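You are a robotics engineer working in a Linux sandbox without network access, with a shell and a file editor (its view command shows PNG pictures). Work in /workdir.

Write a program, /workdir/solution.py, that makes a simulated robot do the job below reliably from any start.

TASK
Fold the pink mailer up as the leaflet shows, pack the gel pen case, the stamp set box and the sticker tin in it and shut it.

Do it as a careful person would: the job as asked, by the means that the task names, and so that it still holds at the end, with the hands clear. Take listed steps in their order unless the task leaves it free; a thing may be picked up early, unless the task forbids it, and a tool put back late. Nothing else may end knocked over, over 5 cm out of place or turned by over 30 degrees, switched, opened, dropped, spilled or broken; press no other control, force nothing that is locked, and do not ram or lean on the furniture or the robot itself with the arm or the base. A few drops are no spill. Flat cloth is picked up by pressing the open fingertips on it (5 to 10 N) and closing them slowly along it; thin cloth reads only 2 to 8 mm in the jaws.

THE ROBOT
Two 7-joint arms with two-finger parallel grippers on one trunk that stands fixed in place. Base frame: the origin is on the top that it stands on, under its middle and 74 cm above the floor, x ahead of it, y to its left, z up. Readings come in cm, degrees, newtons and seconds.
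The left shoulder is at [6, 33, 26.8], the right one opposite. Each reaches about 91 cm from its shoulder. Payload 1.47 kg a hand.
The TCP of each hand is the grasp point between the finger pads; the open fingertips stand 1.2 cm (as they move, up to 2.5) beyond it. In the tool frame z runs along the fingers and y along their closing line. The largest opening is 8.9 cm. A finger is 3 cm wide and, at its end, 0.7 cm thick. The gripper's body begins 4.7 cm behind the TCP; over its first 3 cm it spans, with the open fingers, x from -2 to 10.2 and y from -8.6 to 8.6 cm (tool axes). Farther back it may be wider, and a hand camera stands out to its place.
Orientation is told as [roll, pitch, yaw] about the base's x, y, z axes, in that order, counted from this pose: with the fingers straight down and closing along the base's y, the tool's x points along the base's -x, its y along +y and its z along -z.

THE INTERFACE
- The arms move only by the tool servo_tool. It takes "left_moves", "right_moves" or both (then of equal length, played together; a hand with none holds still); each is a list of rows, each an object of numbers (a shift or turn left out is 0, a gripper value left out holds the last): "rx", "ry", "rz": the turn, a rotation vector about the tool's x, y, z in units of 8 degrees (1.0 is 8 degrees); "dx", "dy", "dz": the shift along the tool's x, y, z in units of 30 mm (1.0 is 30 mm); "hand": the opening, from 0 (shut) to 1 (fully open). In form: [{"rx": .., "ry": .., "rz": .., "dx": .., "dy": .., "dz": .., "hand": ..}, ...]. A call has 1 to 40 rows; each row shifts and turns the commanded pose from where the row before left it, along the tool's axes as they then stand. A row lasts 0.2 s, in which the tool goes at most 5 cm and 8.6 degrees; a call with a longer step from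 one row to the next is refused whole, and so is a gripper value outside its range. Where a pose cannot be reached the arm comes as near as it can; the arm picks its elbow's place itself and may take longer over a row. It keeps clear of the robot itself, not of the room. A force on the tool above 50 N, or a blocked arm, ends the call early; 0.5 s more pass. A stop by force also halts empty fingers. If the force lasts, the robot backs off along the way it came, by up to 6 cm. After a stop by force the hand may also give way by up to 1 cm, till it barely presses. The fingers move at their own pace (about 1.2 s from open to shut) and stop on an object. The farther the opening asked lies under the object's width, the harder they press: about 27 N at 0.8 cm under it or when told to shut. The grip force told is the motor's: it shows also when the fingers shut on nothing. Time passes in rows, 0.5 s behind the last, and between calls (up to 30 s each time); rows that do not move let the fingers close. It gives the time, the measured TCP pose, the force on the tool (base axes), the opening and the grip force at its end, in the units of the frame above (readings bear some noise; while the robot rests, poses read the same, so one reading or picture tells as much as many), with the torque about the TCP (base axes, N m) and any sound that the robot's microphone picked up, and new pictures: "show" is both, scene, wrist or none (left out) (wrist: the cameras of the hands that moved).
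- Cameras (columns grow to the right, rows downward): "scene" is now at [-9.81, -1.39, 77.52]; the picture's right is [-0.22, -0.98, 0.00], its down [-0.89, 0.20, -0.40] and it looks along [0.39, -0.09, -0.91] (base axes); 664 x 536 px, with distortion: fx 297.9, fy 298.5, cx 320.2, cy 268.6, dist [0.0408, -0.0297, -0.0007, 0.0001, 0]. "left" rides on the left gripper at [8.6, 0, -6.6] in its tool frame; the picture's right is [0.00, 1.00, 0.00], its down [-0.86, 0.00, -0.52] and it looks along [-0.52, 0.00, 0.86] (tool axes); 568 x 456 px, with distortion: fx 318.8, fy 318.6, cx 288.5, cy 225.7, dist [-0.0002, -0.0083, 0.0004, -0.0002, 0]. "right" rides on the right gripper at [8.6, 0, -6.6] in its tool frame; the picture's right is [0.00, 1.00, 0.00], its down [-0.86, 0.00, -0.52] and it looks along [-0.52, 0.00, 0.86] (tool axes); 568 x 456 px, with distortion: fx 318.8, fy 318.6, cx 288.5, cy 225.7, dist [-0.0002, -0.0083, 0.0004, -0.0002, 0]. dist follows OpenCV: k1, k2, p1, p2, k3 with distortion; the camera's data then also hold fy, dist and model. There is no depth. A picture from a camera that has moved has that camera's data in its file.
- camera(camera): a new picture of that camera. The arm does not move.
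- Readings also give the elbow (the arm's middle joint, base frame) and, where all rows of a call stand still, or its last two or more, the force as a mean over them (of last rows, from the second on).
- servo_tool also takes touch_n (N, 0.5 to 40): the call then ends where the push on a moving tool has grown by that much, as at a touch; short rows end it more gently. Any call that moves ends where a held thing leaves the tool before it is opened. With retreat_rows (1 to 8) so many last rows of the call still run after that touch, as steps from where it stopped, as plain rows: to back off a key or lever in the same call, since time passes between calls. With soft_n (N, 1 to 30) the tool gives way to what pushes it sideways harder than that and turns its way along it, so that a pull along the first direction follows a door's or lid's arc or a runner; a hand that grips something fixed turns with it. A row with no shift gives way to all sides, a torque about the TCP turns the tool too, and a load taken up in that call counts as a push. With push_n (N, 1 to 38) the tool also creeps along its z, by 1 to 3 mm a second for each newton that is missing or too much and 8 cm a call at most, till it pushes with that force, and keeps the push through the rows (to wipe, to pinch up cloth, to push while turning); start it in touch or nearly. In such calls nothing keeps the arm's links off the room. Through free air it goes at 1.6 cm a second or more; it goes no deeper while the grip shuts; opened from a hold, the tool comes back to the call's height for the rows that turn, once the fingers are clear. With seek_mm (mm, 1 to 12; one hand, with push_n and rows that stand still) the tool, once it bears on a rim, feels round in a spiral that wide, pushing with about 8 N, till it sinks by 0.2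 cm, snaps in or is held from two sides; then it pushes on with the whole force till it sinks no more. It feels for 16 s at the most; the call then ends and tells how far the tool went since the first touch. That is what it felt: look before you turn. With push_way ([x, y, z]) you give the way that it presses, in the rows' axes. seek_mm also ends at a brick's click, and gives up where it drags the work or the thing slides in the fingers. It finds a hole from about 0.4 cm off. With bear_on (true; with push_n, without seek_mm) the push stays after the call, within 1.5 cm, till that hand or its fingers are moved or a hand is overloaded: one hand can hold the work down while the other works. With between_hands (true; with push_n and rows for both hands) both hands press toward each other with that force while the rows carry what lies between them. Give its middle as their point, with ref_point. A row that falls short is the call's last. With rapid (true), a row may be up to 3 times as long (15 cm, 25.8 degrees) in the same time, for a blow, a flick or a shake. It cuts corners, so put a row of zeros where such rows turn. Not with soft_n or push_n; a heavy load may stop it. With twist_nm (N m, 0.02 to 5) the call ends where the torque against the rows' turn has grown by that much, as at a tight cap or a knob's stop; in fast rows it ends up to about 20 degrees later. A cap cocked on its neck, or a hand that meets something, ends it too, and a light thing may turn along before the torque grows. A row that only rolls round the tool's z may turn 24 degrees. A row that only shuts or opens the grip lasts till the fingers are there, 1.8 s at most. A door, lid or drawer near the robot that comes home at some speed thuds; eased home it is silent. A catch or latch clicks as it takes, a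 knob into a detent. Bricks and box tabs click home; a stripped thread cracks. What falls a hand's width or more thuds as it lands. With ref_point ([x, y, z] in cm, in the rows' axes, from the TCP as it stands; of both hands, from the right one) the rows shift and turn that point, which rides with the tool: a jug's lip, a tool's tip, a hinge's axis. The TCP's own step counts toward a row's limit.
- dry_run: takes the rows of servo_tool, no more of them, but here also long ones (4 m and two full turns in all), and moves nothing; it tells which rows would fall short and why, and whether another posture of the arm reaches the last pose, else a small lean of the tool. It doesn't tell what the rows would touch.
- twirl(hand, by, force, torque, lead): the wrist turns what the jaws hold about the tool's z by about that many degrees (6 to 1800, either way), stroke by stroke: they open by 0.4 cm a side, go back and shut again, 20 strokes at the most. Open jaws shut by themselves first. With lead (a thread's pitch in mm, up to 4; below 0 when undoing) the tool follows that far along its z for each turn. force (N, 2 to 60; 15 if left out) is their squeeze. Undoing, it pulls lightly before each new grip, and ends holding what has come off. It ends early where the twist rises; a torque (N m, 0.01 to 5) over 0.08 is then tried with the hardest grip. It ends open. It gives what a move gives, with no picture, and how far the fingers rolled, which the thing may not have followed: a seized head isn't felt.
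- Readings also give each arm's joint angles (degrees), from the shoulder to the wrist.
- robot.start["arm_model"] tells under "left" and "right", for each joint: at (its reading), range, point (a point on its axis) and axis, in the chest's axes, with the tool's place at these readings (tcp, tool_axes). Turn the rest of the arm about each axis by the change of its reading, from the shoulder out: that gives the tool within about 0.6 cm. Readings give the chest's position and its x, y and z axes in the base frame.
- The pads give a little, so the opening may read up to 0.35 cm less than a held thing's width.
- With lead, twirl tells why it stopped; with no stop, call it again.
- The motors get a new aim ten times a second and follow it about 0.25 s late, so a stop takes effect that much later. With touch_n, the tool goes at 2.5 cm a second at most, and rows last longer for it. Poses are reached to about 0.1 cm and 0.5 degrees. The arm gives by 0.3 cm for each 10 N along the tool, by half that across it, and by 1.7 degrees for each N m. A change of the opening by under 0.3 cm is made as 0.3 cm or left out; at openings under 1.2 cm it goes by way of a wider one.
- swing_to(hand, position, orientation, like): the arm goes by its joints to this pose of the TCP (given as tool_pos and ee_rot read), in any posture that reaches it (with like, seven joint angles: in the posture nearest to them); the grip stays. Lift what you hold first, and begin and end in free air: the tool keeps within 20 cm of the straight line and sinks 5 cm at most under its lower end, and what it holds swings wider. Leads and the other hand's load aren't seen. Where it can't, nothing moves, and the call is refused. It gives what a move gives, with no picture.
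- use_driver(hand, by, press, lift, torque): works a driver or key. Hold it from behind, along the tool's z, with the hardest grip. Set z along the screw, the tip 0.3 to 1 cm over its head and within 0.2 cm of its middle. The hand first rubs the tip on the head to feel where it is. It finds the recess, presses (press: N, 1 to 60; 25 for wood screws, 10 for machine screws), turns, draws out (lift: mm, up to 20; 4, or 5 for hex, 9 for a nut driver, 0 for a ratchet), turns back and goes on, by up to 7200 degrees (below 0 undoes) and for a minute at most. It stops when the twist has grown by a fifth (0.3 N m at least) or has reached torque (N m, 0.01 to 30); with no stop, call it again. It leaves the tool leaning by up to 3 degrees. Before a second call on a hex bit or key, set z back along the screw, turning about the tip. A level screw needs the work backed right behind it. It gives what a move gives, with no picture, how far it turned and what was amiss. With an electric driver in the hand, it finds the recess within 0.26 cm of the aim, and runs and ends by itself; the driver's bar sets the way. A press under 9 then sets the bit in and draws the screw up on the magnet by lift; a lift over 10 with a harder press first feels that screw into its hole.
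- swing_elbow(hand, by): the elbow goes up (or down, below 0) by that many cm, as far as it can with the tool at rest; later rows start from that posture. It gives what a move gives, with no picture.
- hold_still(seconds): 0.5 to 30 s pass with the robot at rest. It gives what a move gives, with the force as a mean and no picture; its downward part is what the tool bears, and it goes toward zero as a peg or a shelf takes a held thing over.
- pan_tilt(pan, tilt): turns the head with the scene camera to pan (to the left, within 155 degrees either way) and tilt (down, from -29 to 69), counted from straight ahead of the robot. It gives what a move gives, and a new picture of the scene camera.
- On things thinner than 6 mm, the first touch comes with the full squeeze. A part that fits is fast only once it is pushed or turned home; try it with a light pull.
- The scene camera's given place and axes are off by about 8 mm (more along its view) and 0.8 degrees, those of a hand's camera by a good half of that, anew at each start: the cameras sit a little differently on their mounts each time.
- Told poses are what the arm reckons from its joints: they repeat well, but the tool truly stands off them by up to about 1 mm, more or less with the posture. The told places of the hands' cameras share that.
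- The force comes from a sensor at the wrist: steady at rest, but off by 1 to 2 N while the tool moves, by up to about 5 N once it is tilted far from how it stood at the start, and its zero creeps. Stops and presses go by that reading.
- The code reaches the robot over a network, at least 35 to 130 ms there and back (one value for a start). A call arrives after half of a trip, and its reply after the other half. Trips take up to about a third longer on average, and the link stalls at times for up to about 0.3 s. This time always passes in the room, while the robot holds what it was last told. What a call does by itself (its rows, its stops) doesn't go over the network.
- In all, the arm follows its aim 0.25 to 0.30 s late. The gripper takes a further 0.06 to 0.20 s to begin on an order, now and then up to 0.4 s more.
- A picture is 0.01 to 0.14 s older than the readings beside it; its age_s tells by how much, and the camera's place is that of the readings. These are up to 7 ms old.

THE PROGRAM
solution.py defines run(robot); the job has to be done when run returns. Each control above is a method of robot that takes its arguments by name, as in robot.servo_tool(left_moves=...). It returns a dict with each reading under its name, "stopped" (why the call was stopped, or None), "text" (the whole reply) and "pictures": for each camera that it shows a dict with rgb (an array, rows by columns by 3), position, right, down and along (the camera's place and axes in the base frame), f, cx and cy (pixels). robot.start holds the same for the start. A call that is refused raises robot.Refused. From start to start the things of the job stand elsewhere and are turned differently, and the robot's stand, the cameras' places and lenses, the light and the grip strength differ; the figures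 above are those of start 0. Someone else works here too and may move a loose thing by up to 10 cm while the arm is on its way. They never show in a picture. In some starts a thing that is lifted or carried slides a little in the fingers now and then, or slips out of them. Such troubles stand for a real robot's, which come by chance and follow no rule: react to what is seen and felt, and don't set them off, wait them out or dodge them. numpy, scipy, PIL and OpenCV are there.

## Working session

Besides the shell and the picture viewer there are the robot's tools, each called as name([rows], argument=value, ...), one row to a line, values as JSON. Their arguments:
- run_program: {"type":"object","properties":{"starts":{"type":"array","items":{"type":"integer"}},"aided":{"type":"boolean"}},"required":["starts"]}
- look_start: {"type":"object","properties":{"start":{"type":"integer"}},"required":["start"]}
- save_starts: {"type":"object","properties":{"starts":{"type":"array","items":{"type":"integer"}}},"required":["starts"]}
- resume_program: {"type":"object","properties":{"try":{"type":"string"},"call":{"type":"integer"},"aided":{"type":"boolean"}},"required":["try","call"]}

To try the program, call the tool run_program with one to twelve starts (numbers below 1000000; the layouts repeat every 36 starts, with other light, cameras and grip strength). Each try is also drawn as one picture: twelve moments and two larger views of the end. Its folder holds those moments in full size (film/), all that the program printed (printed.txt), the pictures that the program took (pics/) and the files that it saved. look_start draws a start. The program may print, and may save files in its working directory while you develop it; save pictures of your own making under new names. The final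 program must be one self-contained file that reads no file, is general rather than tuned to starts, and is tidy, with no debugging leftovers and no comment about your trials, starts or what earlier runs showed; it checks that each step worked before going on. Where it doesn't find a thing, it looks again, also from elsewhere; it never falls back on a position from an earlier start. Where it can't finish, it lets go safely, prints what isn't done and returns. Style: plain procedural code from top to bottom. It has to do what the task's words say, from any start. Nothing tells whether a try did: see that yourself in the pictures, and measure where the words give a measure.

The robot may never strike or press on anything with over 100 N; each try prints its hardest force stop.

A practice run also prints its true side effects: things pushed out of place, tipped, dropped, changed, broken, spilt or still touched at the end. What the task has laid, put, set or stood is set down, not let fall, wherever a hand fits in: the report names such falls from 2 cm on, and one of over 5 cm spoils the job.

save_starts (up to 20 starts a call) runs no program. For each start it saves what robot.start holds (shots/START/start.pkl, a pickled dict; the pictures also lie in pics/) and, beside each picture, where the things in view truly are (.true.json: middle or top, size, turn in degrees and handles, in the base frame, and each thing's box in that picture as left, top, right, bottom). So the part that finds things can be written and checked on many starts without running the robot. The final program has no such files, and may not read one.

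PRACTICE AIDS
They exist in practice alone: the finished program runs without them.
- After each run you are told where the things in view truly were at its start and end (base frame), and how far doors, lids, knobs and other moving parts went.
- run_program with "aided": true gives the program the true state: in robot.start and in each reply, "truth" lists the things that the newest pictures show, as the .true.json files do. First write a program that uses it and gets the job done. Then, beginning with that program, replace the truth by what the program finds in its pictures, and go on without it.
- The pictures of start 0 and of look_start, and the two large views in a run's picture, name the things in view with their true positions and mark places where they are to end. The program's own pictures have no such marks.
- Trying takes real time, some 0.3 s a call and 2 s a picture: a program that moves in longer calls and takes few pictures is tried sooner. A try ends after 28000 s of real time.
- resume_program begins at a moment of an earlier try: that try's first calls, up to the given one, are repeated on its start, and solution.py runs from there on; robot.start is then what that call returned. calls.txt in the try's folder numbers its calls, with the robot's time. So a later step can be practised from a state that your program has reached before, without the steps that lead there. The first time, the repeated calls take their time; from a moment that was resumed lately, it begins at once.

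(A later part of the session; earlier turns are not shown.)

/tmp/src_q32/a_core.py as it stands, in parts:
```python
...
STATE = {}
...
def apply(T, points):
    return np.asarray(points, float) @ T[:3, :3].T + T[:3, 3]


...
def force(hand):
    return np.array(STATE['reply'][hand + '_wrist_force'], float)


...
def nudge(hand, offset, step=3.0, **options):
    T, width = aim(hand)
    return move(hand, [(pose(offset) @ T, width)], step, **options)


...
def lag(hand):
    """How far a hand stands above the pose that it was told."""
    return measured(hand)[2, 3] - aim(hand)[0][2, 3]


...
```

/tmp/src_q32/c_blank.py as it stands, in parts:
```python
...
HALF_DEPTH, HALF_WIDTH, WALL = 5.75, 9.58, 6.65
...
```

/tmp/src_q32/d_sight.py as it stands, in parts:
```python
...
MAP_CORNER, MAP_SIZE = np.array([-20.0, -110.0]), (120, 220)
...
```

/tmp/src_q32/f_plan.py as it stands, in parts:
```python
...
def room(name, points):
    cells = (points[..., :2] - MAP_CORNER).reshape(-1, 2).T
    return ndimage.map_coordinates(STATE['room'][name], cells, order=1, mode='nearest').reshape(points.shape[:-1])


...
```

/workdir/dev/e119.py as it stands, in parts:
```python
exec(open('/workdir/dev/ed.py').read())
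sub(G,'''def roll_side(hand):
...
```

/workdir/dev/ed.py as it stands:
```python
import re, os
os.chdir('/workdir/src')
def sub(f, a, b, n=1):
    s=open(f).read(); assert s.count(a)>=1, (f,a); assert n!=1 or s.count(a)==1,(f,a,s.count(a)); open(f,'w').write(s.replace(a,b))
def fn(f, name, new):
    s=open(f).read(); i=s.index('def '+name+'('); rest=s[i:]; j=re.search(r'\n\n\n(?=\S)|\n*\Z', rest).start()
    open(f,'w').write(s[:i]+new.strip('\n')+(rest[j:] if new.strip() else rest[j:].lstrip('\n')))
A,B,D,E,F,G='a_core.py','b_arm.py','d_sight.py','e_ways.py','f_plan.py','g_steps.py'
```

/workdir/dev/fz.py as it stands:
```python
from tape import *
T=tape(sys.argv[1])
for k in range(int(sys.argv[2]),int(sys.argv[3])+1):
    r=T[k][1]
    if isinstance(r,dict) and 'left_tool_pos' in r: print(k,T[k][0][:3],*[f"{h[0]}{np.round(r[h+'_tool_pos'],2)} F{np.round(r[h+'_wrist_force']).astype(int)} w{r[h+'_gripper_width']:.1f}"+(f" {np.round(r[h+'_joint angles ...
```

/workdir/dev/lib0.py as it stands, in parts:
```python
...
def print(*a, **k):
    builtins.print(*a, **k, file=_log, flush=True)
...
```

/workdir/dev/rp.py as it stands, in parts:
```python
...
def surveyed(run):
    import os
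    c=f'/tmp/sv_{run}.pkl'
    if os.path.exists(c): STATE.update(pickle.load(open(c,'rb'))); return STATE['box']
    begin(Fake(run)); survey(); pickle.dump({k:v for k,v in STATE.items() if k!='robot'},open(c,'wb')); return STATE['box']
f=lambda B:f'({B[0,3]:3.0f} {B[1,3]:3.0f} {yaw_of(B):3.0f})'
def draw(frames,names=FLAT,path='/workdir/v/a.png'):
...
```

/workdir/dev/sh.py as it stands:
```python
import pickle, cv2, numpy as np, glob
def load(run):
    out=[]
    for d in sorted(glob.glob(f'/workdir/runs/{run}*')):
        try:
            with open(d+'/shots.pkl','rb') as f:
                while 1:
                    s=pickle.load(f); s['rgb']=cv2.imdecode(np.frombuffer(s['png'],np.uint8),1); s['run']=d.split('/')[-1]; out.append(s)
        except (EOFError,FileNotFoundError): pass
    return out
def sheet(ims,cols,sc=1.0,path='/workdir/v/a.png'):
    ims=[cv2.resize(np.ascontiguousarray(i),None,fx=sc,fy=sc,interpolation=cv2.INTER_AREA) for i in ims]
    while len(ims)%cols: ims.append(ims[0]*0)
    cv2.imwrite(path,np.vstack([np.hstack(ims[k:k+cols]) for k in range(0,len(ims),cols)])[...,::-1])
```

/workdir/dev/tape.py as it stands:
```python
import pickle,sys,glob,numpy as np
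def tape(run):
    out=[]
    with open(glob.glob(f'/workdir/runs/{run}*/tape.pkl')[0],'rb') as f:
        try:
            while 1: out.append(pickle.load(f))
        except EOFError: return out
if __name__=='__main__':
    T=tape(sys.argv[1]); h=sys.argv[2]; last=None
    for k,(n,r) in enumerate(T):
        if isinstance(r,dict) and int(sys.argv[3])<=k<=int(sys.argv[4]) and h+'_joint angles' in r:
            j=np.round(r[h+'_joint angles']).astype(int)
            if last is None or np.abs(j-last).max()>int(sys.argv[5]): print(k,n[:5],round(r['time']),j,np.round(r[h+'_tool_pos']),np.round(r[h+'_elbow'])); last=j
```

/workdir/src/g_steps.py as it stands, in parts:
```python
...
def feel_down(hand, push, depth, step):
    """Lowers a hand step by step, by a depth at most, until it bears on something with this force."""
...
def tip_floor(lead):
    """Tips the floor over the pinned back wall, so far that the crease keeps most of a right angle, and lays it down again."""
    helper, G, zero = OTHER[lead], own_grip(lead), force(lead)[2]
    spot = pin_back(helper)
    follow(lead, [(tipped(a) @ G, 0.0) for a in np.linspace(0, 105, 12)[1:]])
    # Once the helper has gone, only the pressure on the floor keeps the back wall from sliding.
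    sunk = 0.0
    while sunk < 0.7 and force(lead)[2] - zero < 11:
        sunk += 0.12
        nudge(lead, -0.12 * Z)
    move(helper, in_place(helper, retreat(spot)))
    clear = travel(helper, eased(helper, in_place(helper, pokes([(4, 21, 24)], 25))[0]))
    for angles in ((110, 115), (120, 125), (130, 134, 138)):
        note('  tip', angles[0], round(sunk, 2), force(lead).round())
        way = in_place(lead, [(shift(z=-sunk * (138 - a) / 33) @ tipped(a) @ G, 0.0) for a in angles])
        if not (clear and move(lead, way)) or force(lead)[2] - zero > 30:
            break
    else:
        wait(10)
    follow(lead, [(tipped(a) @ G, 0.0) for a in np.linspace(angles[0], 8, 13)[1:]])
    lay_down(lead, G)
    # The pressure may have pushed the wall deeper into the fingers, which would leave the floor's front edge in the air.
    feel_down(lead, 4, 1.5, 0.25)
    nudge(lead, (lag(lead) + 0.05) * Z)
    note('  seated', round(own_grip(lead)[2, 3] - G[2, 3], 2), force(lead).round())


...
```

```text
start 834646: the program ran to its end; ended at 817 s after 478 calls; force stops 0; side effects: none; picture: runs/119_start834646/film.png
truly, at the start (base frame, cm): pink mailer middle [23.6, -15.5, 0.2], turned 121.0 degrees; gel pen case middle [26.2, 13.2, 1.4], turned -168.0 degrees; pink mailer inside top [23.3, -15.7, 0.3], turned 121.0 degrees; stamp set box middle [24.5, 21.5, 1.5], turned -168.0 degrees; sticker tin middle [22.7, 29.8, 1.4], turned -168.0 degrees; order board middle [24.5, 21.5, 0.3], turned -168.0 degrees; pink mailer front wall middle [31.4, -10.8, 0.2], turned to 0.0 degrees (shut 90.0, open 0.0); pink mailer left front ear middle [37.4, -21.0, 0.2], turned to -0.0 degrees (shut 90.0, open 0.0); pink mailer left outer wall middle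 [30.3, -26.6, 0.2], turned to -0.0 degrees (shut 90.0, open 0.0); pink mailer right front ear middle [25.2, -0.8, 0.2], turned to -0.0 degrees (shut 90.0, open 0.0); pink mailer left wall top middle [32.2, -29.8, 0.2], turned to 0.0 degrees (shut 90.0, open 0.0); pink mailer left inner wall middle [34.1, -32.9, 0.2], turned to 0.0 degrees (shut 90.0, open 0.0); pink mailer right outer wall middle [16.9, -4.4, 0.2], turned to -0.0 degrees (shut 90.0, open 0.0); burnisher middle [36.5, 54.0, 1.2], turned 94.0 degrees; pink mailer back wall middle [15.8, -20.2, 0.2], turned to -0.0 degrees (shut 90.0, open 0.0); pink mailer left back ear middle [22.0, -30.3, 0.2], turned to 0.0 degrees (shut 90.0, open 0.0)
truly, at the end (base frame, cm): pink mailer middle [35.1, -24.9, 0.2], turned 91.0 degrees; gel pen case middle [36.3, -24.7, 1.1], turned 91.0 degrees; pink mailer inside top [34.7, -24.9, 0.3], turned 91.0 degrees; stamp set box middle [35.7, -24.7, 2.8], turned 91.0 degrees; sticker tin middle [35.1, -25.0, 4.4], turned -90.0 degrees; pink mailer right wall top middle [35.0, -15.6, 6.9], turned to 88.5 degrees (shut 90.0, open 0.0); pink mailer right lid wing middle [34.8, -16.6, 4.3], turned to 93.2 degrees (shut 90.0, open 0.0); pink mailer right outer wall middle [35.0, -15.3, 3.5], turned to 89.6 degrees (shut 90.0, open 0.0); pink mailer right inner wall middle [35.0, -16.0, 3.6], turned to 90.9 degrees (shut 90.0, open 0.0); pink mailer lid middle [34.9, -24.9, 6.8], turned to 91.4 degrees (shut 90.0, open 0.0); pink mailer tuck flap middle [40.5, -24.8, 3.6], turned to 88.1 degrees (shut 90.0, open 0.0); pink mailer left wall top middle [35.3, -34.2, 6.9], turned to 86.6 degrees (shut 90.0, open 0.0); pink mailer back wall middle [29.4, -25.0, 3.5], turned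 to 89.6 degrees (shut 90.0, open 0.0); pink mailer front wall middle [40.9, -24.8, 3.5], turned to 90.0 degrees (shut 90.0, open 0.0); pink mailer left outer wall middle [35.3, -34.5, 3.5], turned to 89.6 degrees (shut 90.0, open 0.0); pink mailer left lid wing middle [35.0, -33.0, 4.3], turned to 98.0 degrees (shut 90.0, open 0.0)
truly, parts that move: pink mailer front wall turns from 90 (shut) to 0 (open) degrees: 0 at the start, -42.2 to 94.2 on the way, 90 at the end; pink mailer left front ear turns from 90 (shut) to 0 (open) degrees: -0 at the start, -0 to 164.2 on the way, 89.5 at the end; pink mailer left outer wall turns from 90 (shut) to 0 (open) degrees: -0 at the start, -2.1 to 90 on the way, 89.6 at the end; pink mailer right front ear turns from 90 (shut) to 0 (open) degrees: -0 at the start, -0 to 164 on the way, 89.5 at the end; pink mailer left wall top turns from 90 (shut) to 0 (open) degrees: 0 at the start, 0 to 88.4 on the way, 86.6 at the end; pink mailer left inner wall turns from 90 (shut) to 0 (open) degrees: 0 at the start, 0 to 109.7 on the way, 92.8 at the end; pink mailer right outer wall turns from 90 (shut) to 0 (open) degrees: -0 at the start, -0.7 to 90.5 on the way, 89.6 at the end; pink mailer back wall turns from 90 (shut) to 0 (open) degrees: -0 at the start, -0 to 136.9 on the way, 89.6 at the end
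Done: the mailer is folded, packed and shut.
```

```bash
cd /workdir; cp -r src src_bak_1450; for d in runs/119_start*; do echo "== $d"; grep -E "TROUBLE|BAD|short|stopped|failed|refused|no posture|seated|under " $d/log.txt | grep -v "held thing left" | cut -c1-170; done
```

```text
== runs/119_start139751
[147s c78]   seated 0.05 [-0. -0.  2.]
[270s c147]   under 10.5 0.5
[312s c177]   under 10.5 0.5
== runs/119_start371332
[39s c16] short: left 1.6 [ 28.3  39.9  65.7  82.6 -47.   69.2  48.7] ['can: row 13 (row 13: the arm would meet the other arm; short by 0.7 cm and 5.0 degrees)']
[39s c17] swing refused left it found no way there; nothing moved
[141s c76]   seated -0.79 [ 3. -0.  5.]
[142s c78] look l BAD 0.47 moved(0.0 0.0 0) back=66 | true (0.6 -0.2 z1.0 y1 t15) front=106 back=67
[256s c138]   under 10.5 0.7
[298s c168]   under 10.5 0.4
[428s c237]   pick failed [0. 0. 0.]
== runs/119_start499500
[144s c73]   seated 0.06 [ 0. -0.  4.]
[266s c141]   under 10.5 0.5
[308s c171]   under 10.5 0.4
== runs/119_start516582
[133s c69]   seated 0.05 [0. 0. 1.]
[254s c135]   under 10.5 0.7
[297s c165]   under 10.5 0.4
== runs/119_start559
[166s c89]   seated 0.08 [-0. -0.  2.]
[244s c121] short: left 1.2 [ 42.8  76.8 -13.9  25.3  30.4  77.3 118.3] ['can: row 3 (row 3: the arm is stretched; short by 0.3 cm and 4.0 degrees)']
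[254s c126] short: left 2.8 [ 41.7  73.4 -10.8  22.9  26.8  82.1 120.5] ['can: row 3 (row 3: the arm is stretched; short by 2.7 cm and 0.0 degrees)']
[288s c152]   under 10.5 0.1
[351s c190]   under 10.5 0.4
[476s c258]   pick failed [-1. -1.  4.]
[507s c275]   pick failed [-0. -1.  0.]
[526s c289]   pick failed [-1. -0.  0.]
[735s c390] short: left 2.8 [ 48.3  38.7 -10.   69.3  24.4  61.3 120.2] []
== runs/119_start589386
[220s c119]   seated 0.06 [-1.  1.  3.]
[336s c178]   under 10.5 0.2
[381s c208]   under 10.5 0.7
[700s c372] short: left 2.9 [ 82.1  42.7 -35.9  70.8  37.4  57.7 141.2] []
== runs/119_start633948
[142s c73]   seated -0.02 [ 0. -0.  1.]
[254s c136]   under 10.5 0.6
[296s c166]   under 10.5 0.5
== runs/119_start673325
[177s c96]   seated 0.09 [ 1. -0.  3.]
[214s c112] short: left 11.5 [  41.2   62.6   78.6   24.   118.   -86.1 -104.3] ['can: row 2 (row 2: the arm is stretched; short by 3.5 cm and 0.0 degrees)']
[304s c167]   under 10.5 0.3
[347s c198]   under 10.5 0.5
== runs/119_start723193
[129s c66]   seated 0.05 [1. 0. 2.]
[248s c133]   under 10.5 0.5
[307s c169]   under 10.5 0.4
== runs/119_start815836
[128s c67]   seated 0.03 [ 1. -0.  2.]
[245s c132]   under 10.5 0.4
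[287s c162]   under 10.5 0.3
== runs/119_start834646
[139s c71]   seated -0.11 [0. 1. 4.]
[263s c139]   under 10.5 4.5
[268s c142]   under 15 0.4
[274s c146] TROUBLE anew the mailer has slipped from the right hand
[410s c249] TROUBLE anew the walls do not come upright
[516s c316]   under 10.5 0.7
[559s c346]   under 10.5 0.3
== runs/119_start962492
[129s c68]   seated 0.12 [-0. -1.  1.]
[248s c131]   under 10.5 0.1
[292s c161]   under 10.5 0.2
```

```bash
cd /workdir; awk '/== raise_back/,/== pack_item/' runs/119_start834646/log.txt | cut -c1-170 | head -120
```

```text
[97s c48] == raise_back right
[100s c51] look l ok 0.93 moved(0.2 -0.0 -0) | true (-0.2 -0.2 z0.2 y0 t0)
[100s c51]   pin back 0
[118s c62]   tip 110 0.36 [-1. -0. 14.]
[118s c63]   tip 120 0.36 [-4. -0. 17.]
[120s c64]   tip 130 0.36 [-3.  2.  7.]
[139s c71]   seated -0.11 [0. 1. 4.]
[140s c72] untwist left [118. -15. -83. 122.   8.  46.  30.] [30. -4. -0. 99. 23. 73. 25.]
[146s c76] look l ok 0.95 moved(0.0 0.1 0) back=65 | true (-0.1 -0.2 z0.2 y0 t0) back=66
[146s c76] plan inner 3 [array([ 37., -21.,   1.])] (np.float64(0.4), np.float64(3.7))
[152s c77]   tilt 0.0
[154s c80] look l ok 0.95 moved(-0.0 -0.1 0) back=65 | true (-0.1 -0.1 z0.2 y-0 t0) back=66
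[154s c80] == fold_ears left
[174s c87] look l ok 0.95 moved(-0.1 -0.1 0) back=73 | true (-0.1 -0.2 z0.3 y-0 t1) back=74
[174s c87] == take_front left
[191s c97] look r ok 0.92 moved(0.1 -0.2 -1) back=72 | true (-0.2 -0.1 z0.2 y1 t1) back=74
[191s c97] == fold_ears right
[215s c105] look r ok 0.65 moved(-0.1 -0.2 -1) back=81 | true (-0.1 -0.2 z0.8 y1 t4) back=79
[215s c105] == take_ears right
[235s c121]   pressed 10 11 0.08 0.82
[236s c122] == bend_lid_back left
[240s c124] look l ok 0.87 moved(0.5 0.6 0) back=87 | true (-0.1 -0.3 z0.2 y-0 t0) back=85
[255s c133]   pressed 4 7 0.08 0.6
[257s c136] look l ok 0.88 moved(-0.2 -0.1 0) back=86 lid=-19 | true (-0.0 -0.2 z0.2 y-1 t0) back=88 lid=-20
[257s c136] == roll_side left
[263s c139]   under 10.5 4.5
[268s c142]   under 15 0.4
[271s c145]   side share 0.08
[274s c146] TROUBLE anew the mailer has slipped from the right hand
[274s c146] == take_anew right
[284s c153] look r ok 0.76 moved(-5.9 1.3 33) back=76 front=52 | true (-0.1 0.2 z0.2 y1 t0) rbe=72 front=50
[284s c153] == take_front right
[296s c159] plan inner 5 [array([ 35., -25.,   3.])] (np.float64(0.7), np.float64(3.7))
[304s c160]   tilt 0.0
[308s c163] look l ok 0.93 moved(0.1 0.2 0) back=71 lid=-18 | true (-0.1 -0.2 z0.2 y-0 t0) rbe=72 back=71 lid=-18
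[308s c163] == fold_ears left
[309s c165] look l ok 0.95 moved(0.0 -0.0 0) back=70 lid=-17 | true (-0.1 -0.1 z0.2 y-1 t0) rbe=72 back=71 lid=-18
[309s c165] == take_front left
[325s c175] look r ok 0.91 moved(0.2 -0.4 -1) back=72 lid=-19 | true (-0.2 0.2 z0.2 y0 t0) back=71 rbe=72 lid=-18
[325s c175] == fold_ears right
[332s c178] look r ok 0.92 moved(-0.0 0.1 0) back=75 lid=-17 | true (-0.2 0.1 z0.2 y0 t0) back=75 lid=-16 rbe=72
[332s c178] == take_ears right
[365s c210]   pressed 12 20 0.11 1.13
[366s c211] == bend_lid_back left
[370s c213] look l ok 0.96 moved(-0.4 0.6 -1) back=82 lid=-18 | true (-0.1 -0.2 z0.2 y-0 t0) rbe=87 back=82 lid=-18
[384s c220]   pressed 4 5 0.05 0.74
[387s c223] look l ok 0.92 moved(-0.0 -0.1 0) back=70 lid=-20 | true (-0.1 -0.1 z0.2 y-0 t0) rbe=87 back=71 lid=-21
[392s c229]   pressed 4 10 0.08 0.49
[395s c232] look l ok 0.94 moved(0.0 0.1 0) back=70 lid=-21 | true (-0.1 -0.2 z0.2 y-1 t0) rbe=87 front=92 back=71 lid=-21
[407s c246]   pressed 4 28 0.33 0.49
[410s c249] look l ok 0.94 moved(0.0 -0.0 -0) back=70 lid=-21 | true (-0.0 -0.2 z0.2 y-1 t0) rbe=87 front=92 back=71 lid=-21
[410s c249] TROUBLE anew the walls do not come upright
[410s c249] == take_anew right
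[419s c256] look r ok 0.84 moved(-0.1 -0.3 -0) back=73 front=54 | true (-0.0 0.2 z0.2 y1 t0) rbe=87
[419s c256] == take_front right
[432s c262] plan inner 0 [] (np.float64(0.0), np.float64(3.7))
[432s c262] == fold_ears left
[438s c264] look l ok 0.96 moved(-0.1 0.4 0) back=69 lid=-19 | true (-0.1 -0.2 z0.2 y-1 t0) rbe=87 back=70 lid=-19
[438s c264] == take_front left
[455s c274] look r ok 0.91 moved(0.1 -0.4 -1) back=70 lid=-21 | true (-0.1 0.2 z0.2 y1 t1) back=70 rbe=87 lid=-19
[455s c274] == fold_ears right
[462s c276] untwist right [ 27. -22. -49. 130.   7.  73. -22.] [-29. -14.  -1. 104.  22. 102. -29.]
[466s c280] look r ok 0.92 moved(0.0 -0.0 -0) back=75 lid=-18 | true (-0.2 0.1 z0.2 y0 t1) back=74 rbe=87 lid=-16
[466s c280] == take_ears right
[486s c297]   pressed 12 12 0.09 1.19
[488s c298] == bend_lid_back left
[492s c300] look l ok 0.89 moved(-0.2 0.3 -0) back=82 lid=-16 | true (-0.0 -0.2 z0.2 y0 t0) back=83 lid=-16
[507s c310]   pressed 4 10 0.01 0.85
[510s c313] look l ok 0.88 moved(-0.0 -0.1 0) back=86 lid=-20 | true (-0.1 -0.1 z0.2 y0 t0) back=87 lid=-21
[510s c313] == roll_side left
[516s c316]   under 10.5 0.7
[519s c319]   side share 0.64
[519s c319]   sticks out 24330 0
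[519s c319]   sticks out 4989 0
[528s c322] side left width 0.91 clicks 0
[542s c334]   clicks 2
[542s c334] == pinch_side left
[554s c343] look r ok 0.91 moved(0.1 -0.1 -1) lid=-20 | true (-0.2 -0.0 z0.2 y1 t0) lid=-21
[554s c343] == roll_side right
[559s c346]   under 10.5 0.3
[563s c349]   side share 0.61
[563s c349]   sticks out 25056 0
[563s c349]   sticks out 6566 0
[572s c352] side right width 0.97 clicks 0
[584s c362]   clicks 2
[586s c364] look r ok 0.94 moved(-0.0 0.0 1) lid=-21 | true (-0.2 0.1 z0.2 y0 t0) lid=-21
[589s c366] == pack_item gel pen case
```

```bash
cd /workdir; awk '/== raise_back/,/== roll_side/' runs/119_start371332/log.txt | cut -c1-170 | head -40; awk '/== pack_item/,/== shut/' runs/119_start559/log.txt | cut -c1-170 | head -70; cd dev; python3 fz.py 119_start371332 66 80; python3 fz.py 119_start834646 136 145
```

```text
[95s c49] == raise_back right
[97s c52] look l ok 0.95 moved(-0.0 0.2 -0) | true (-0.0 -0.1 z0.2 y1 t0)
[97s c52]   pin back 0
[117s c63]   tip 110 0.24 [-2.  2. 19.]
[118s c64]   tip 120 0.24 [-7.  3. 21.]
[119s c65]   tip 130 0.24 [-1. -0.  6.]
[141s c76]   seated -0.79 [ 3. -0.  5.]
[142s c78] look l BAD 0.47 moved(0.0 0.0 0) back=66 | true (0.6 -0.2 z1.0 y1 t15) front=106 back=67
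[145s c80] look l ok 0.55 moved(0.6 0.1 1) back=77 | true (-0.2 -0.3 z1.0 y-0 t15) front=106 back=67
[145s c80] plan inner 2 [array([ 43., -30.,  -5.])] (np.float64(0.3), np.float64(2.1))
[153s c81]   tilt 0.0
[156s c84] look l ok 0.93 moved(-0.7 -0.2 -1) back=64 | true (-0.1 -0.1 z0.2 y0 t0) back=65
[156s c84] == fold_ears left
[175s c91] look l ok 0.89 moved(-0.4 0.0 1) back=74 | true (0.0 -0.2 z0.2 y1 t0) back=74
[175s c91] == take_front left
[191s c101] look r ok 0.86 moved(0.1 0.0 -1) back=73 | true (-0.2 -0.2 z0.2 y0 t0) back=74
[191s c101] == fold_ears right
[215s c109] look r ok 0.62 moved(-0.2 -0.5 -1) back=81 | true (0.2 -0.1 z1.0 y1 t5) lo=5 back=80
[215s c109] == take_ears right
[231s c122]   pressed 10 10 0.09 0.95
[232s c123] == bend_lid_back left
[236s c125] look l ok 0.93 moved(0.3 0.4 -0) back=88 | true (0.0 -0.2 z0.2 y1 t0) back=85
[248s c132]   pressed 4 8 0.07 0.73
[251s c135] look l ok 0.94 moved(-0.1 0.1 0) back=91 lid=-26 | true (0.0 -0.2 z0.2 y0 t0) back=87 lid=-22
[251s c135] == roll_side left
[418s c229] == pack_item gel pen case
[418s c229]   with right 1 2.0
[424s c230]   cross high
[428s c232]   item fit 0.75 off 1.5 true at (0.0 0.1 z1.5 y0 t0)
[428s c232]   item fit 0.46 off 2.1 true at (0.1 0.0 z1.4 y-3 t0)
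[428s c232]   item fit 0.76 off 1.1 true at (0.0 0.1 z1.4 y0 t0)
[430s c234]   item fit 0.49 off 0.7 true at (-0.1 0.2 z1.5 y-3 t0)
[430s c234]   item not seen 0.07
[430s c234]   item fit 0.72 off 0.0 true at (0.0 0.1 z1.4 y0 t0)
[430s c234]   free spot 0.0 0.0
[438s c239]   cross high
[453s c243]   put True 3.96 [-0. -0.  0.]
[455s c245]   cross low 0 3.8
[457s c247] look r ok 0.83 moved(0.3 0.1 0) | true (0.0 -0.1 z0.2 y-0 t0)
[457s c247]   item fit 0.77 off 0.3 true at (0.0 -0.1 z1.1 y-1 t0)
[457s c247]   in box [ 1.   0.  89.8]
[457s c247] == pack_item stamp set box
[457s c247]   with right 0 2.5
[457s c247] untwist right [ 119.  -19. -103.  112.  -20.   66.  -64.] [ 10.   5.  -0.  82.   0.  92. -79.]
[464s c250]   cross high
[468s c252]   item fit 0.75 off 0.9 true at (-0.0 0.1 z1.4 y1 t0)
[468s c252]   item fit 0.75 off 0.7 true at (-0.1 0.0 z1.5 y0 t0)
[470s c254]   item fit 0.67 off 0.1 true at (-0.1 0.0 z1.4 y1 t0)
[470s c254]   item fit 0.74 off 0.0 true at (-0.1 0.0 z1.5 y0 t0)
[470s c254]   free spot 0.0 0.0
[476s c258]   pick failed [-1. -1.  4.]
[484s c261]   with right 3 2.5
[484s c261]   cross low 1 4.4
[491s c263]   item fit 0.73 off 1.7 true at (0.0 0.0 z1.4 y1 t0)
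[491s c263]   item fit 0.71 off 5.1 true at (0.1 0.0 z1.5 y-1 t0)
[491s c263]   with right 3 1.5
[491s c263] untwist right [-11. -37.  43. 152.  12.  73. 134.] [-22. -41.  35. 115.   6. 111. 122.]
[497s c266]   cross low 0 6.9
[498s c268]   item fit 0.73 off 0.0 true at (0.0 0.0 z1.4 y1 t0)
[498s c268]   item fit 0.69 off 0.0 true at (0.1 0.0 z1.5 y-1 t0)
[500s c270]   item fit 0.61 off 0.0 true at (0.0 0.0 z1.4 y1 t0)
[500s c270]   item fit 0.72 off 0.0 true at (0.1 0.0 z1.5 y-1 t0)
[500s c270]   free spot 4.5 -1.0
[507s c275]   pick failed [-0. -1.  0.]
[510s c277]   with right 3 2.3
[510s c277] untwist right [-20. -38.  61. 149.  22.  72. 135.] [-20. -37.  41. 110.   8. 113. 130.]
[515s c280]   cross low 0 8.3
[516s c282]   item fit 0.76 off 0.0 true at (0.0 0.0 z1.4 y1 t0)
[516s c282]   item fit 0.7 off 0.3 true at (0.2 0.1 z1.5 y0 t0)
[519s c284]   item fit 0.6 off 0.1 true at (-0.0 0.1 z1.4 y1 t0)
[519s c284]   item fit 0.73 off 0.0 true at (0.2 0.1 z1.5 y0 t0)
[519s c284]   free spot 4.5 -1.0
[526s c289]   pick failed [-1. -0.  0.]
[529s c291]   with right 3 2.5
[529s c291] untwist right [-23. -33.  60. 148.  18.  69. 136.] [-17. -33.  39. 109.   5. 111. 133.]
[534s c294]   cross low 0 6.2
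[535s c296]   item fit 0.76 off 0.1 true at (0.1 0.0 z1.4 y1 t0)
[535s c296]   item fit 0.72 off 0.1 true at (0.0 0.1 z1.5 y0 t0)
[537s c298]   item fit 0.69 off 1.1 true at (0.1 0.1 z1.4 y-4 t0)
[537s c298]   item fit 0.74 off 0.0 true at (0.0 0.1 z1.5 y0 t0)
[537s c298]   free spot 0.0 0.0
[545s c303]   cross high
[559s c307]   put True 4.8 [-0. -0. -0.]
[561s c309]   cross low 0 3.0
[563s c311] look r ok 0.63 moved(-0.1 -0.1 -1) | true (0.1 0.0 z0.2 y0 t0)
[563s c311]   item fit 0.81 off 0.2 true at (0.1 0.1 z2.8 y-1 t0)
[563s c311]   in box [ 0.7  0.2 91.4]
[563s c311] == pack_item sticker tin
[563s c311]   with right 3 -0.5
[563s c311]   cross low 1 3.5
[573s c313]   item fit 0.74 off 1.2 true at (0.1 -0.0 z1.4 y1 t0)
[575s c315]   item fit 0.72 off 0.1 true at (0.0 0.0 z1.4 y1 t0)
[575s c315]   free spot 0.0 0.0
[582s c320]   cross high
[594s c323]   put True 4.48 [-0. -0.  0.]
66 ser l[46.98 -9.65 26.12] F[0 0 1] w0.0 r[ 31.49 -38.27  13.28] F[ 0  0 10] w0.3
67 hol l[46.98 -9.64 26.12] F[0 0 1] w0.0 r[ 31.47 -38.28  13.27] F[ 0  0 10] w0.3
68 ser l[46.99 -9.64 26.12] F[0 0 0] w0.0 r[ 51.57 -35.95   6.93] F[0 0 2] w0.3
69 ser l[46.98 -9.64 26.12] F[0 0 1] w0.0 r[ 51.77 -35.98   5.62] F[-2  0  9] w0.3
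70 ser l[46.98 -9.64 26.12] F[0 0 1] w0.0 r[ 51.81 -36.02   5.41] F[-2 -1 10] w0.3
71 ser l[46.98 -9.64 26.12] F[0 0 1] w0.0 r[ 51.79 -36.05   5.29] F[-2 -1 10] w0.3
72 ser l[46.98 -9.64 26.12] F[0 0 1] w0.0 r[ 51.86 -36.03   5.05] F[-2 -2 10] w0.3
73 ser l[46.98 -9.65 26.12] F[0 0 1] w0.0 r[ 52.   -36.06   4.81] F[-1 -2 10] w0.3
74 ser l[46.98 -9.65 26.12] F[0 0 1] w0.0 r[ 52.   -36.1    4.54] F[ 0 -2  9] w0.3
75 ser l[46.98 -9.64 26.13] F[0 0 1] w0.0 r[ 52.01 -36.07   4.49] F[ 0  0 13] w0.3
76 ser l[46.99 -9.64 26.12] F[0 0 1] w0.0 r[ 52.04 -36.02   4.84] F[3 0 5] w0.3
77 ser l[ 49.42 -13.44  24.12] F[0 0 0] w0.0 r[ 52.04 -36.02   4.85] F[3 0 5] w0.3
79 ser l[ 55.32 -12.08  30.27] F[0 0 1] w0.0 r[ 52.03 -36.02   4.86] F[3 0 6] w0.3
137 ser l[37.97  6.31 12.86] F[0 0 0] w0.0 r[ 37.48 -30.7    2.99] F[0 0 6] w0.3
138 ser l[37.95  6.26 12.86] F[0 0 0] w0.0 r[ 37.37 -31.24   4.91] F[-1  0  0] w0.3
139 ser l[38.01  2.12  4.63] F[1 4 1] w0.0 r[ 37.36 -31.41   4.83] F[-1 -4  0] w0.3
140 ser l[37.95  6.36 12.85] F[0 0 0] w0.0 r[ 37.4  -31.29   4.86] F[0 0 0] w0.3
141 ser l[37.92  6.3  12.84] F[0 0 0] w0.0 r[ 37.42 -31.51   5.75] F[0 0 0] w0.3
142 ser l[37.92  1.87  4.66] F[0 0 0] w0.0 r[ 37.4  -31.49   5.72] F[0 0 0] w0.3
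143 ser l[37.93  1.89  4.66] F[0 0 0] w0.0 r[ 37.56 -30.72   3.12] F[1 0 6] w0.3
144 ser l[37.96  1.56  6.71] F[0 0 0] w1.0 r[ 37.56 -30.71   3.12] F[0 0 6] w0.3
```

```bash
cd /workdir/dev; cat rp.py; cat q31.py; ls ../runs | grep -E "start(3|11|39|47|407|443|479|515|551|587|399|435|471|507|543|579)$"; cat off.py
```

```text
# replays a run's survey through the present source
from off import *
import pickle
def _unpack(out):
    if isinstance(out, dict) and out.get('pictures'):
        return dict(out, pictures={k: dict(p, rgb=cv2.imdecode(np.frombuffer(p['rgb'], np.uint8), 1)) for k, p in out['pictures'].items()})
    return out
class Fake:
    class Refused(Exception): pass
    def __init__(s,run):
        s.f=open(glob.glob(f'/workdir/runs/{run}*/tape.pkl')[0],'rb'); s.start=_unpack(pickle.load(s.f)[1])
    def __getattr__(s,n):
        def g(**k):
            m,out=pickle.load(s.f); assert m==n,(m,n)
            if isinstance(out,str): raise s.Refused(out)
            return _unpack(out)
        return g
def surveyed(run):
    import os
    c=f'/tmp/sv_{run}.pkl'
    if os.path.exists(c): STATE.update(pickle.load(open(c,'rb'))); return STATE['box']
    begin(Fake(run)); survey(); pickle.dump({k:v for k,v in STATE.items() if k!='robot'},open(c,'wb')); return STATE['box']
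f=lambda B:f'({B[0,3]:3.0f} {B[1,3]:3.0f} {yaw_of(B):3.0f})'
def draw(frames,names=FLAT,path='/workdir/v/a.png'):
    r=STATE['room']; im=np.full(r['table'].shape+(3,),200,np.uint8); im[r['table']<0]=40; im[r['low']<0]=(60,160,220); im[r['tall']<0]=(200,80,80)
    im=cv2.resize(im,None,fx=5,fy=5,interpolation=0)
    px=lambda p:np.round((np.asarray(p)[...,:2]-MAP_CORNER)*5).astype(np.int32)
    sw=im.shape[0]==MAP_SIZE[0]*5
    q=(lambda p:px(p)[...,::-1]) if sw else px
    for x,y,rr in COLUMNS: cv2.circle(im,tuple(map(int,q([x,y]))),int(rr*5),(0,0,0),2)
    for B,nm in frames:
        for n,P in PANELS.items():
            if any(w in n for w in nm): cv2.polylines(im,[np.ascontiguousarray(q(apply(B,[(*p,0) for p in P[3]])))],True,(0,0,255),1)
    cv2.imwrite(path,im[::-1,::-1] if sw else im.transpose(1,0,2)[::-1,::-1])
# planned places per layout, from the real survey maps
from rp import *
from tape import tape
R=pickle.load(open('/tmp/rooms_new.pkl','rb')); st0=pickle.load(open('../shots/0/start.pkl','rb')); load_arms(st0)
by={}
for st in R: by[st%36]=st
for l in (map(int,sys.argv[1:]) if sys.argv[1:] else sorted(by)):
    room_,B,items=R[by[l]]; STATE.update(room=room_,items=items,pinch=4.0)
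    if l==11: B=flat_pose(27,-22,-51); STATE['pinch']=0.5
    if l==30: B=flat_pose(21,-49,-35); STATE['pinch']=0.5
    cost,lead=min((starting_unease(h,B[None])[0],h) for h in HANDS)
    if cost<12: STATE['pinch']=min(lifting_choices()[lifting_unease(lead,B[None])[:,0].argmin()][1]+5,4)
    out=f'{l:2d} {f(B)} {lead[0]}{cost:3.0f} p{STATE["pinch"]}'
    for lying,fn in ((FLAT,lambda F:tipping_unease(lead,F).min(0)),(FLAT,lambda F:tipping_unease(lead,F).min(0)),(WALLED,lambda F:walls_unease(lead,F)),(FORMED,lambda F:closing_unease(lead,F))):
        if lying==FORMED: STATE['pinch']=4.0
        STATE['box']=B; path=plan_slide(lead,lying); B=path[-1] if path else B
        out+=f" |{f(B)} u{fn(B[None])[0]:2.0f} c{crowding(B[None],lying)[0]:2.0f}" if path else f' |stay u{fn(B[None])[0]:2.0f}'
    print(out,flush=True)
005_start3
046_start11
046_start3
060_start11
060_start3
094_start11
094_start3
097_start11
098_start407
111_start471
111_start479
112_start3
113_start515
115_start551
118_start551
118_start587
# offline helpers
import sys, glob, time; sys.path.insert(0,'/workdir/dev')
import numpy as np, cv2
def note(*a): print(*a)
for f in sorted(glob.glob('/workdir/src/*.py')): exec(open(f).read())
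from sh import load, sheet
STATE.update(clicks=0,folds={},items={},pinch=4.0,mount={h:np.zeros(6) for h in HANDS})
def old(s):
    if 'balls' in s: return prepared(s)
    cam=pose(s['position'],np.column_stack([s['right'],s['down'],s['along']]))
    T,w=s['aim'][s['hand']]; b=hand_balls(w); y=33*SIDE[s['hand']]
    balls=np.vstack([np.c_[apply(T,b[:,:3]),b[:,3]]]+[[[6,q,z,6.5] for z in range(0,30,4)] for q in(33,-33)])
    return prepared(dict(s,balls=balls))
def tr(s,n='pink mailer'):
    return next((t for t in s['truth'] if t['name']==n),None)
def tbox(s):
    m=tr(s); return flat_pose(*m['centre'][:2],m['yaw']%180-90) if m else None
def err(B,T):
    d=inverse(T)@B; return f'({d[0,3]:5.2f} {d[1,3]:5.2f} {yaw_of(d):4.1f})'
def overlay(p,B,folds,reach=0.4):
    im=p['rgb'].copy(); im[p['free']<.5]=im[p['free']<.5]//2+np.uint8([0,0,70])
    for n,T in panel_poses(folds).items():
        cv2.polylines(im,[np.clip(project(p,apply(B@T,[(x,y,.15) for x,y in PANELS[n][3]]))*16,-3e4,3e4).astype(np.int32)],True,(0,255,255),1,cv2.LINE_AA,4)
    for e in match_edges(p,B,folds,None,reach)[2]: cv2.circle(im,(int(e[0]+.5),int(e[1]+.5)),1,(255,255,0),-1)
    return im
```

```bash
cd /workdir/dev; python3 - <<'E'
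from rp import *
B=surveyed('119_start371332')
for c in (78,):
    s=next(s for s in load('119_start371332') if s['call']==c); b=s['box']; print(f(b), room('table',apply(b,[[HALF_DEPTH,y,0] for y in (-9,0,9)])))
ims=[]
for run in ('118_start551','112_start3'):
    try: B=surveyed(run)
    except Exception as e:
        R=pickle.load(open('/tmp/rooms_new.pkl','rb')); room_,B,items=R[3]; STATE.update(room=room_,items=items)
    print(f(B)); draw([(B,('',))]); ims.append(cv2.imread('/workdir/v/a.png'))
cv2.imwrite('/workdir/v/a.png',np.vstack(ims))
print(MAP_CORNER,MAP_SIZE)
E
cat ../runs/112_start3/log.txt | cut -c1-170 | head -60
```

```text
survey [0.52, 0.6, 0.56]
survey [0.55, 0.6, 0.56]
( 46 -32   6) [-2.53466674 -1.68054615 -0.82642556]
survey [0.66, 0.7, 0.55]
survey [0.66, 0.7, 0.56]
( 18 -16 -45)
( 68 -44  16)
[ -20. -110.] (120, 220)cat: ../runs/112_start3/log.txt: No such file or directory
```

View /workdir/v/a.png

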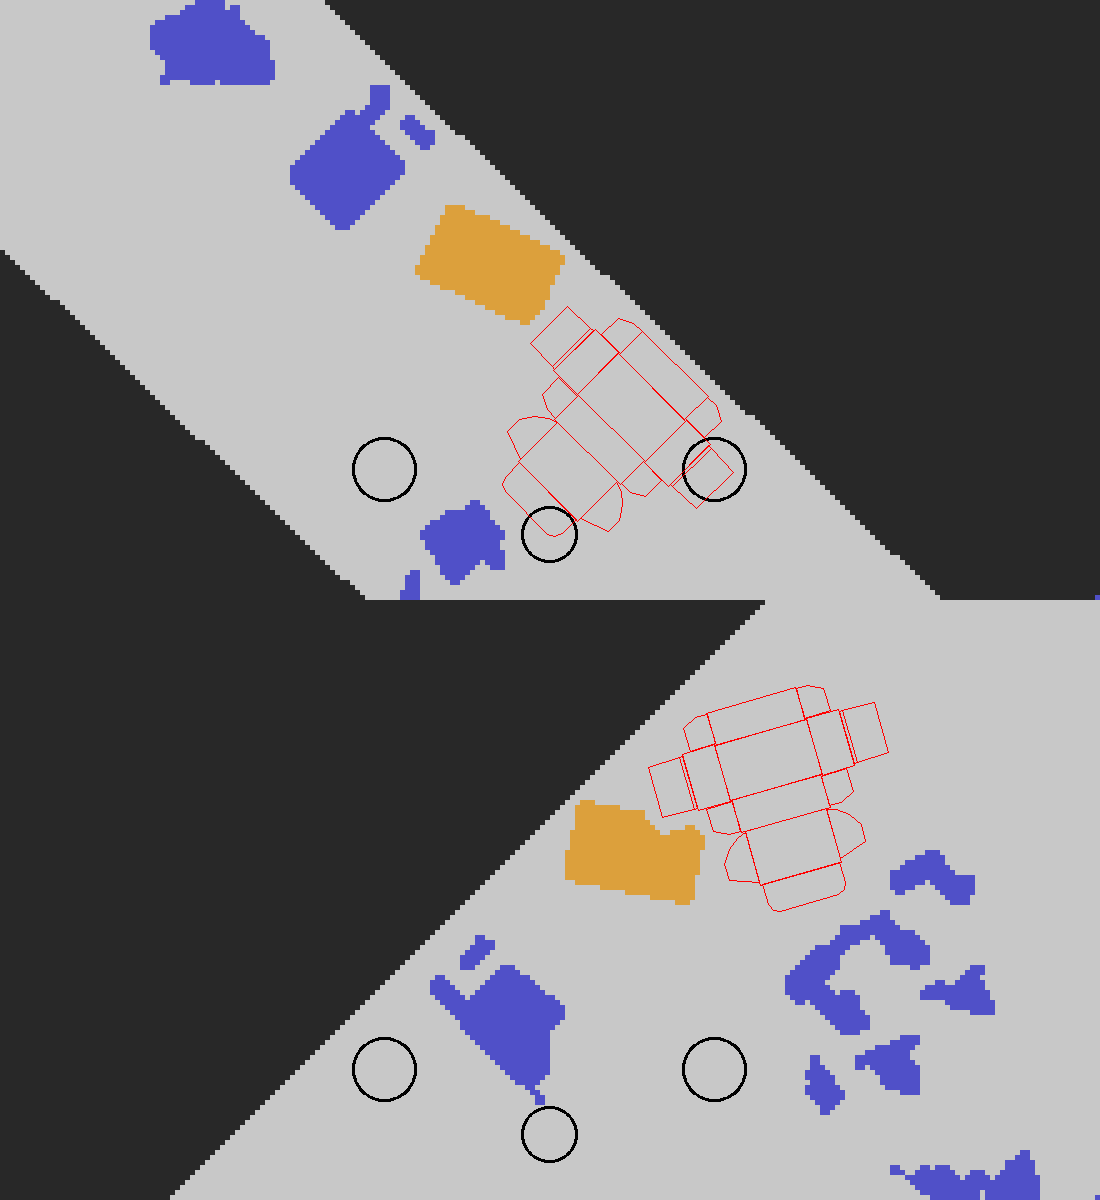

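View /workdir/runs/112_start3/film.png

```text
The path /workdir/runs/112_start3/film.png does not exist. Please provide a valid path.
```

```bash
cd /workdir/dev; cat > e120.py <<'E'
exec(open('/workdir/dev/ed.py').read())
sub(G,'''    # The pressure may have pushed the wall deeper into the fingers, which would leave the floor's front edge in the air.
    feel_down(lead, 4, 1.5, 0.25)
    nudge(lead, (lag(lead) + 0.05) * Z)
''','''    # The pressure may have pushed the wall deeper into the fingers, which leaves the floor's front edge in the air.
    if force(lead)[2] - zero < 3 and room('table', apply(STATE['box'], [HALF_DEPTH, 0, 0])) > 1:
        feel_down(lead, 4, 1.5, 0.25)
        nudge(lead, (lag(lead) + 0.05) * Z)
''')
E
python3 e120.py; ls ../runs/112_start3 ../runs/111_start471 ../runs/094_start3; cat ../runs/111_start471/log.txt | cut -c1-170 | head -40; python3 - <<'E'
from rp import *
print(room.__doc__)
for run in ('119_start589386','119_start559'):
    B=surveyed(run); s=[s for s in load(run) if s['guess'].get('back')==66][0]; b=s['box']; print(f(b), room('table',apply(b,[HALF_DEPTH,0,0])))
E
```

```text
../runs/094_start3:
calls.txt
film
film.png
log.txt
pics
printed.txt
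shots.pkl
solution.py
tape.pkl

../runs/111_start471:
calls.txt
film
film.png
log.txt
pics
printed.txt
shots.pkl
solution.py
tape.pkl

../runs/112_start3:
pics
[11s c5] survey [0.47, 0.67, 0.41]
[17s c9] survey [0.47, 0.67, 0.46]
[17s c9] == drag
[17s c9] lead right 476 [array([ 68., -44.,  16.]), array([ 65., -44.,  16.])] (np.float64(0.9), np.float64(276.8))
[27s c12] look r ok 0.96 moved(0.1 -0.0 -0) | true (-0.1 -0.0 z0.2 y-0 t0)
[36s c19] stopped: stopped in row 2 (right hand): the held thing left the tool; the commanded pose is now the measured one
[39s c22] look r ok 0.96 moved(1.1 -0.6 -2) | true (0.0 -0.1 z0.2 y-0 t0)
[39s c22] lead right 366 [array([ 66., -44.,  14.]), array([ 65., -44.,  14.])] (np.float64(0.5), np.float64(270.4))
[53s c26] look r ok 0.95 moved(-0.0 -0.2 -0) | true (0.1 0.1 z0.2 y0 t0)
[56s c28] look r ok 0.93 moved(-0.0 0.1 0) | true (0.1 0.0 z0.2 y-0 t0)
[60s c30] look l ok 0.98 moved(0.4 0.6 0) | true (-0.3 -0.6 z0.2 y-0 t0)
[64s c32] look l ok 0.94 moved(-1.2 -0.5 -0) | true (0.8 -0.1 z0.2 y0 t0)
[64s c32] calibrated 4 0.96 {'left': array([ 0.3, -0.7, -0.2,  0.3, -0.2,  0.3]), 'right': array([-0.1,  0. ,  0.6,  0.3,  0.5,  0.1])}
[64s c32] == raise_front right
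[64s c32]   pin 12 1 332.0 -4.5
[71s c35] look r ok 0.77 moved(0.0 0.2 0) | true (-0.0 -0.2 z0.2 y-0 t0)
[73s c36] short: left 3.0 [ 56.7  92.6 -24.4  19.8  21.9  19.3  95.4] ['left hand out of reach, approached as far as the arm can: row 3 (row 3: the arm is stretched; shor
[82s c42] look r ok 0.94 moved(-0.1 -0.1 -0) front=-0 | true (0.0 -0.0 z0.2 y0 t0) front=0
[82s c42] == drag
[82s c42] lead right 370 [array([ 66., -44.,  14.]), array([ 65., -44.,  14.])] (np.float64(0.4), np.float64(273.6))
[88s c46] look r ok 0.95 moved(-0.0 0.0 0) front=1 | true (0.0 -0.1 z0.2 y-0 t0)
[92s c48] look r ok 0.93 moved(0.0 -0.0 -0) front=-1 | true (0.0 -0.0 z0.2 y0 t0) front=0
[96s c50] look l ok 0.98 moved(0.0 -0.1 -0) front=0 | true (0.0 0.0 z0.2 y0 t0)
[100s c52] look l ok 0.95 moved(-0.1 -0.1 -0) front=0 | true (0.1 0.1 z0.2 y0 t0) front=0
[100s c52] calibrated 4 0.96 {'left': array([ 0.3, -0.7, -0.2,  0.4, -0.3,  0.3]), 'right': array([-0.1, -0. ,  0.6,  0.3,  0.5,  0. ])}
[100s c52] == raise_front right
[100s c52]   pin 12 1 334.0 -4.5
[108s c55] look r ok 0.79 moved(0.1 0.3 1) front=-2 | true (-0.1 -0.2 z0.2 y-1 t0) front=0
[110s c56] short: left 3.0 [ 55.6  92.7 -20.1  18.9  15.4  19.6  97.9] ['left hand out of reach, approached as far as the arm can: row 3 (row 3: the arm is stretched; sho
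[119s c62] look r ok 0.93 moved(-0.1 -0.2 -1) front=0 | true (0.0 -0.0 z0.2 y-0 t0) front=0
[119s c62] == drag
[119s c62] lead right 371 [array([ 66., -44.,  14.]), array([ 65., -44.,  14.])] (np.float64(0.4), np.float64(275.0))
[126s c66] look r ok 0.95 moved(-0.0 0.1 0) front=1 | true (0.0 -0.1 z0.2 y-0 t0)
[129s c68] look r ok 0.93 moved(-0.0 -0.0 -0) front=-0 | true (0.0 -0.1 z0.2 y-0 t0) front=0
[133s c70] look l ok 0.97 moved(0.0 -0.1 -0) front=2 | true (0.0 0.0 z0.2 y0 t0)
[136s c72] look l ok 0.97 moved(-0.0 0.0 -0) front=0 | true (0.0 0.0 z0.2 y0 t0) front=0
[136s c72] calibrated 4 0.96 {'left': array([ 0.3, -0.7, -0.2,  0.3, -0.3,  0.2]), 'right': array([-0.2,  0. ,  0.6,  0.4,  0.6,  0. ])}
[136s c72] == raise_front right
[136s c72]   pin 12 1 332.0 -4.5
[144s c75] look r ok 0.80 moved(0.1 0.2 1) front=-2 | true (-0.1 -0.2 z0.2 y-1 t0) front=0
None
survey [0.42, 0.44, 0.52]
survey [0.42, 0.44, 0.52]
survey [0.42, 0.44, 0.52]
survey [0.51, 0.44, 0.52]
( 45 -43  -5) -1.597124604426611
survey [0.54, 0.68, 0.55]
survey [0.54, 0.68, 0.55]
( 45 -52  -0) 7.839660382467002
```

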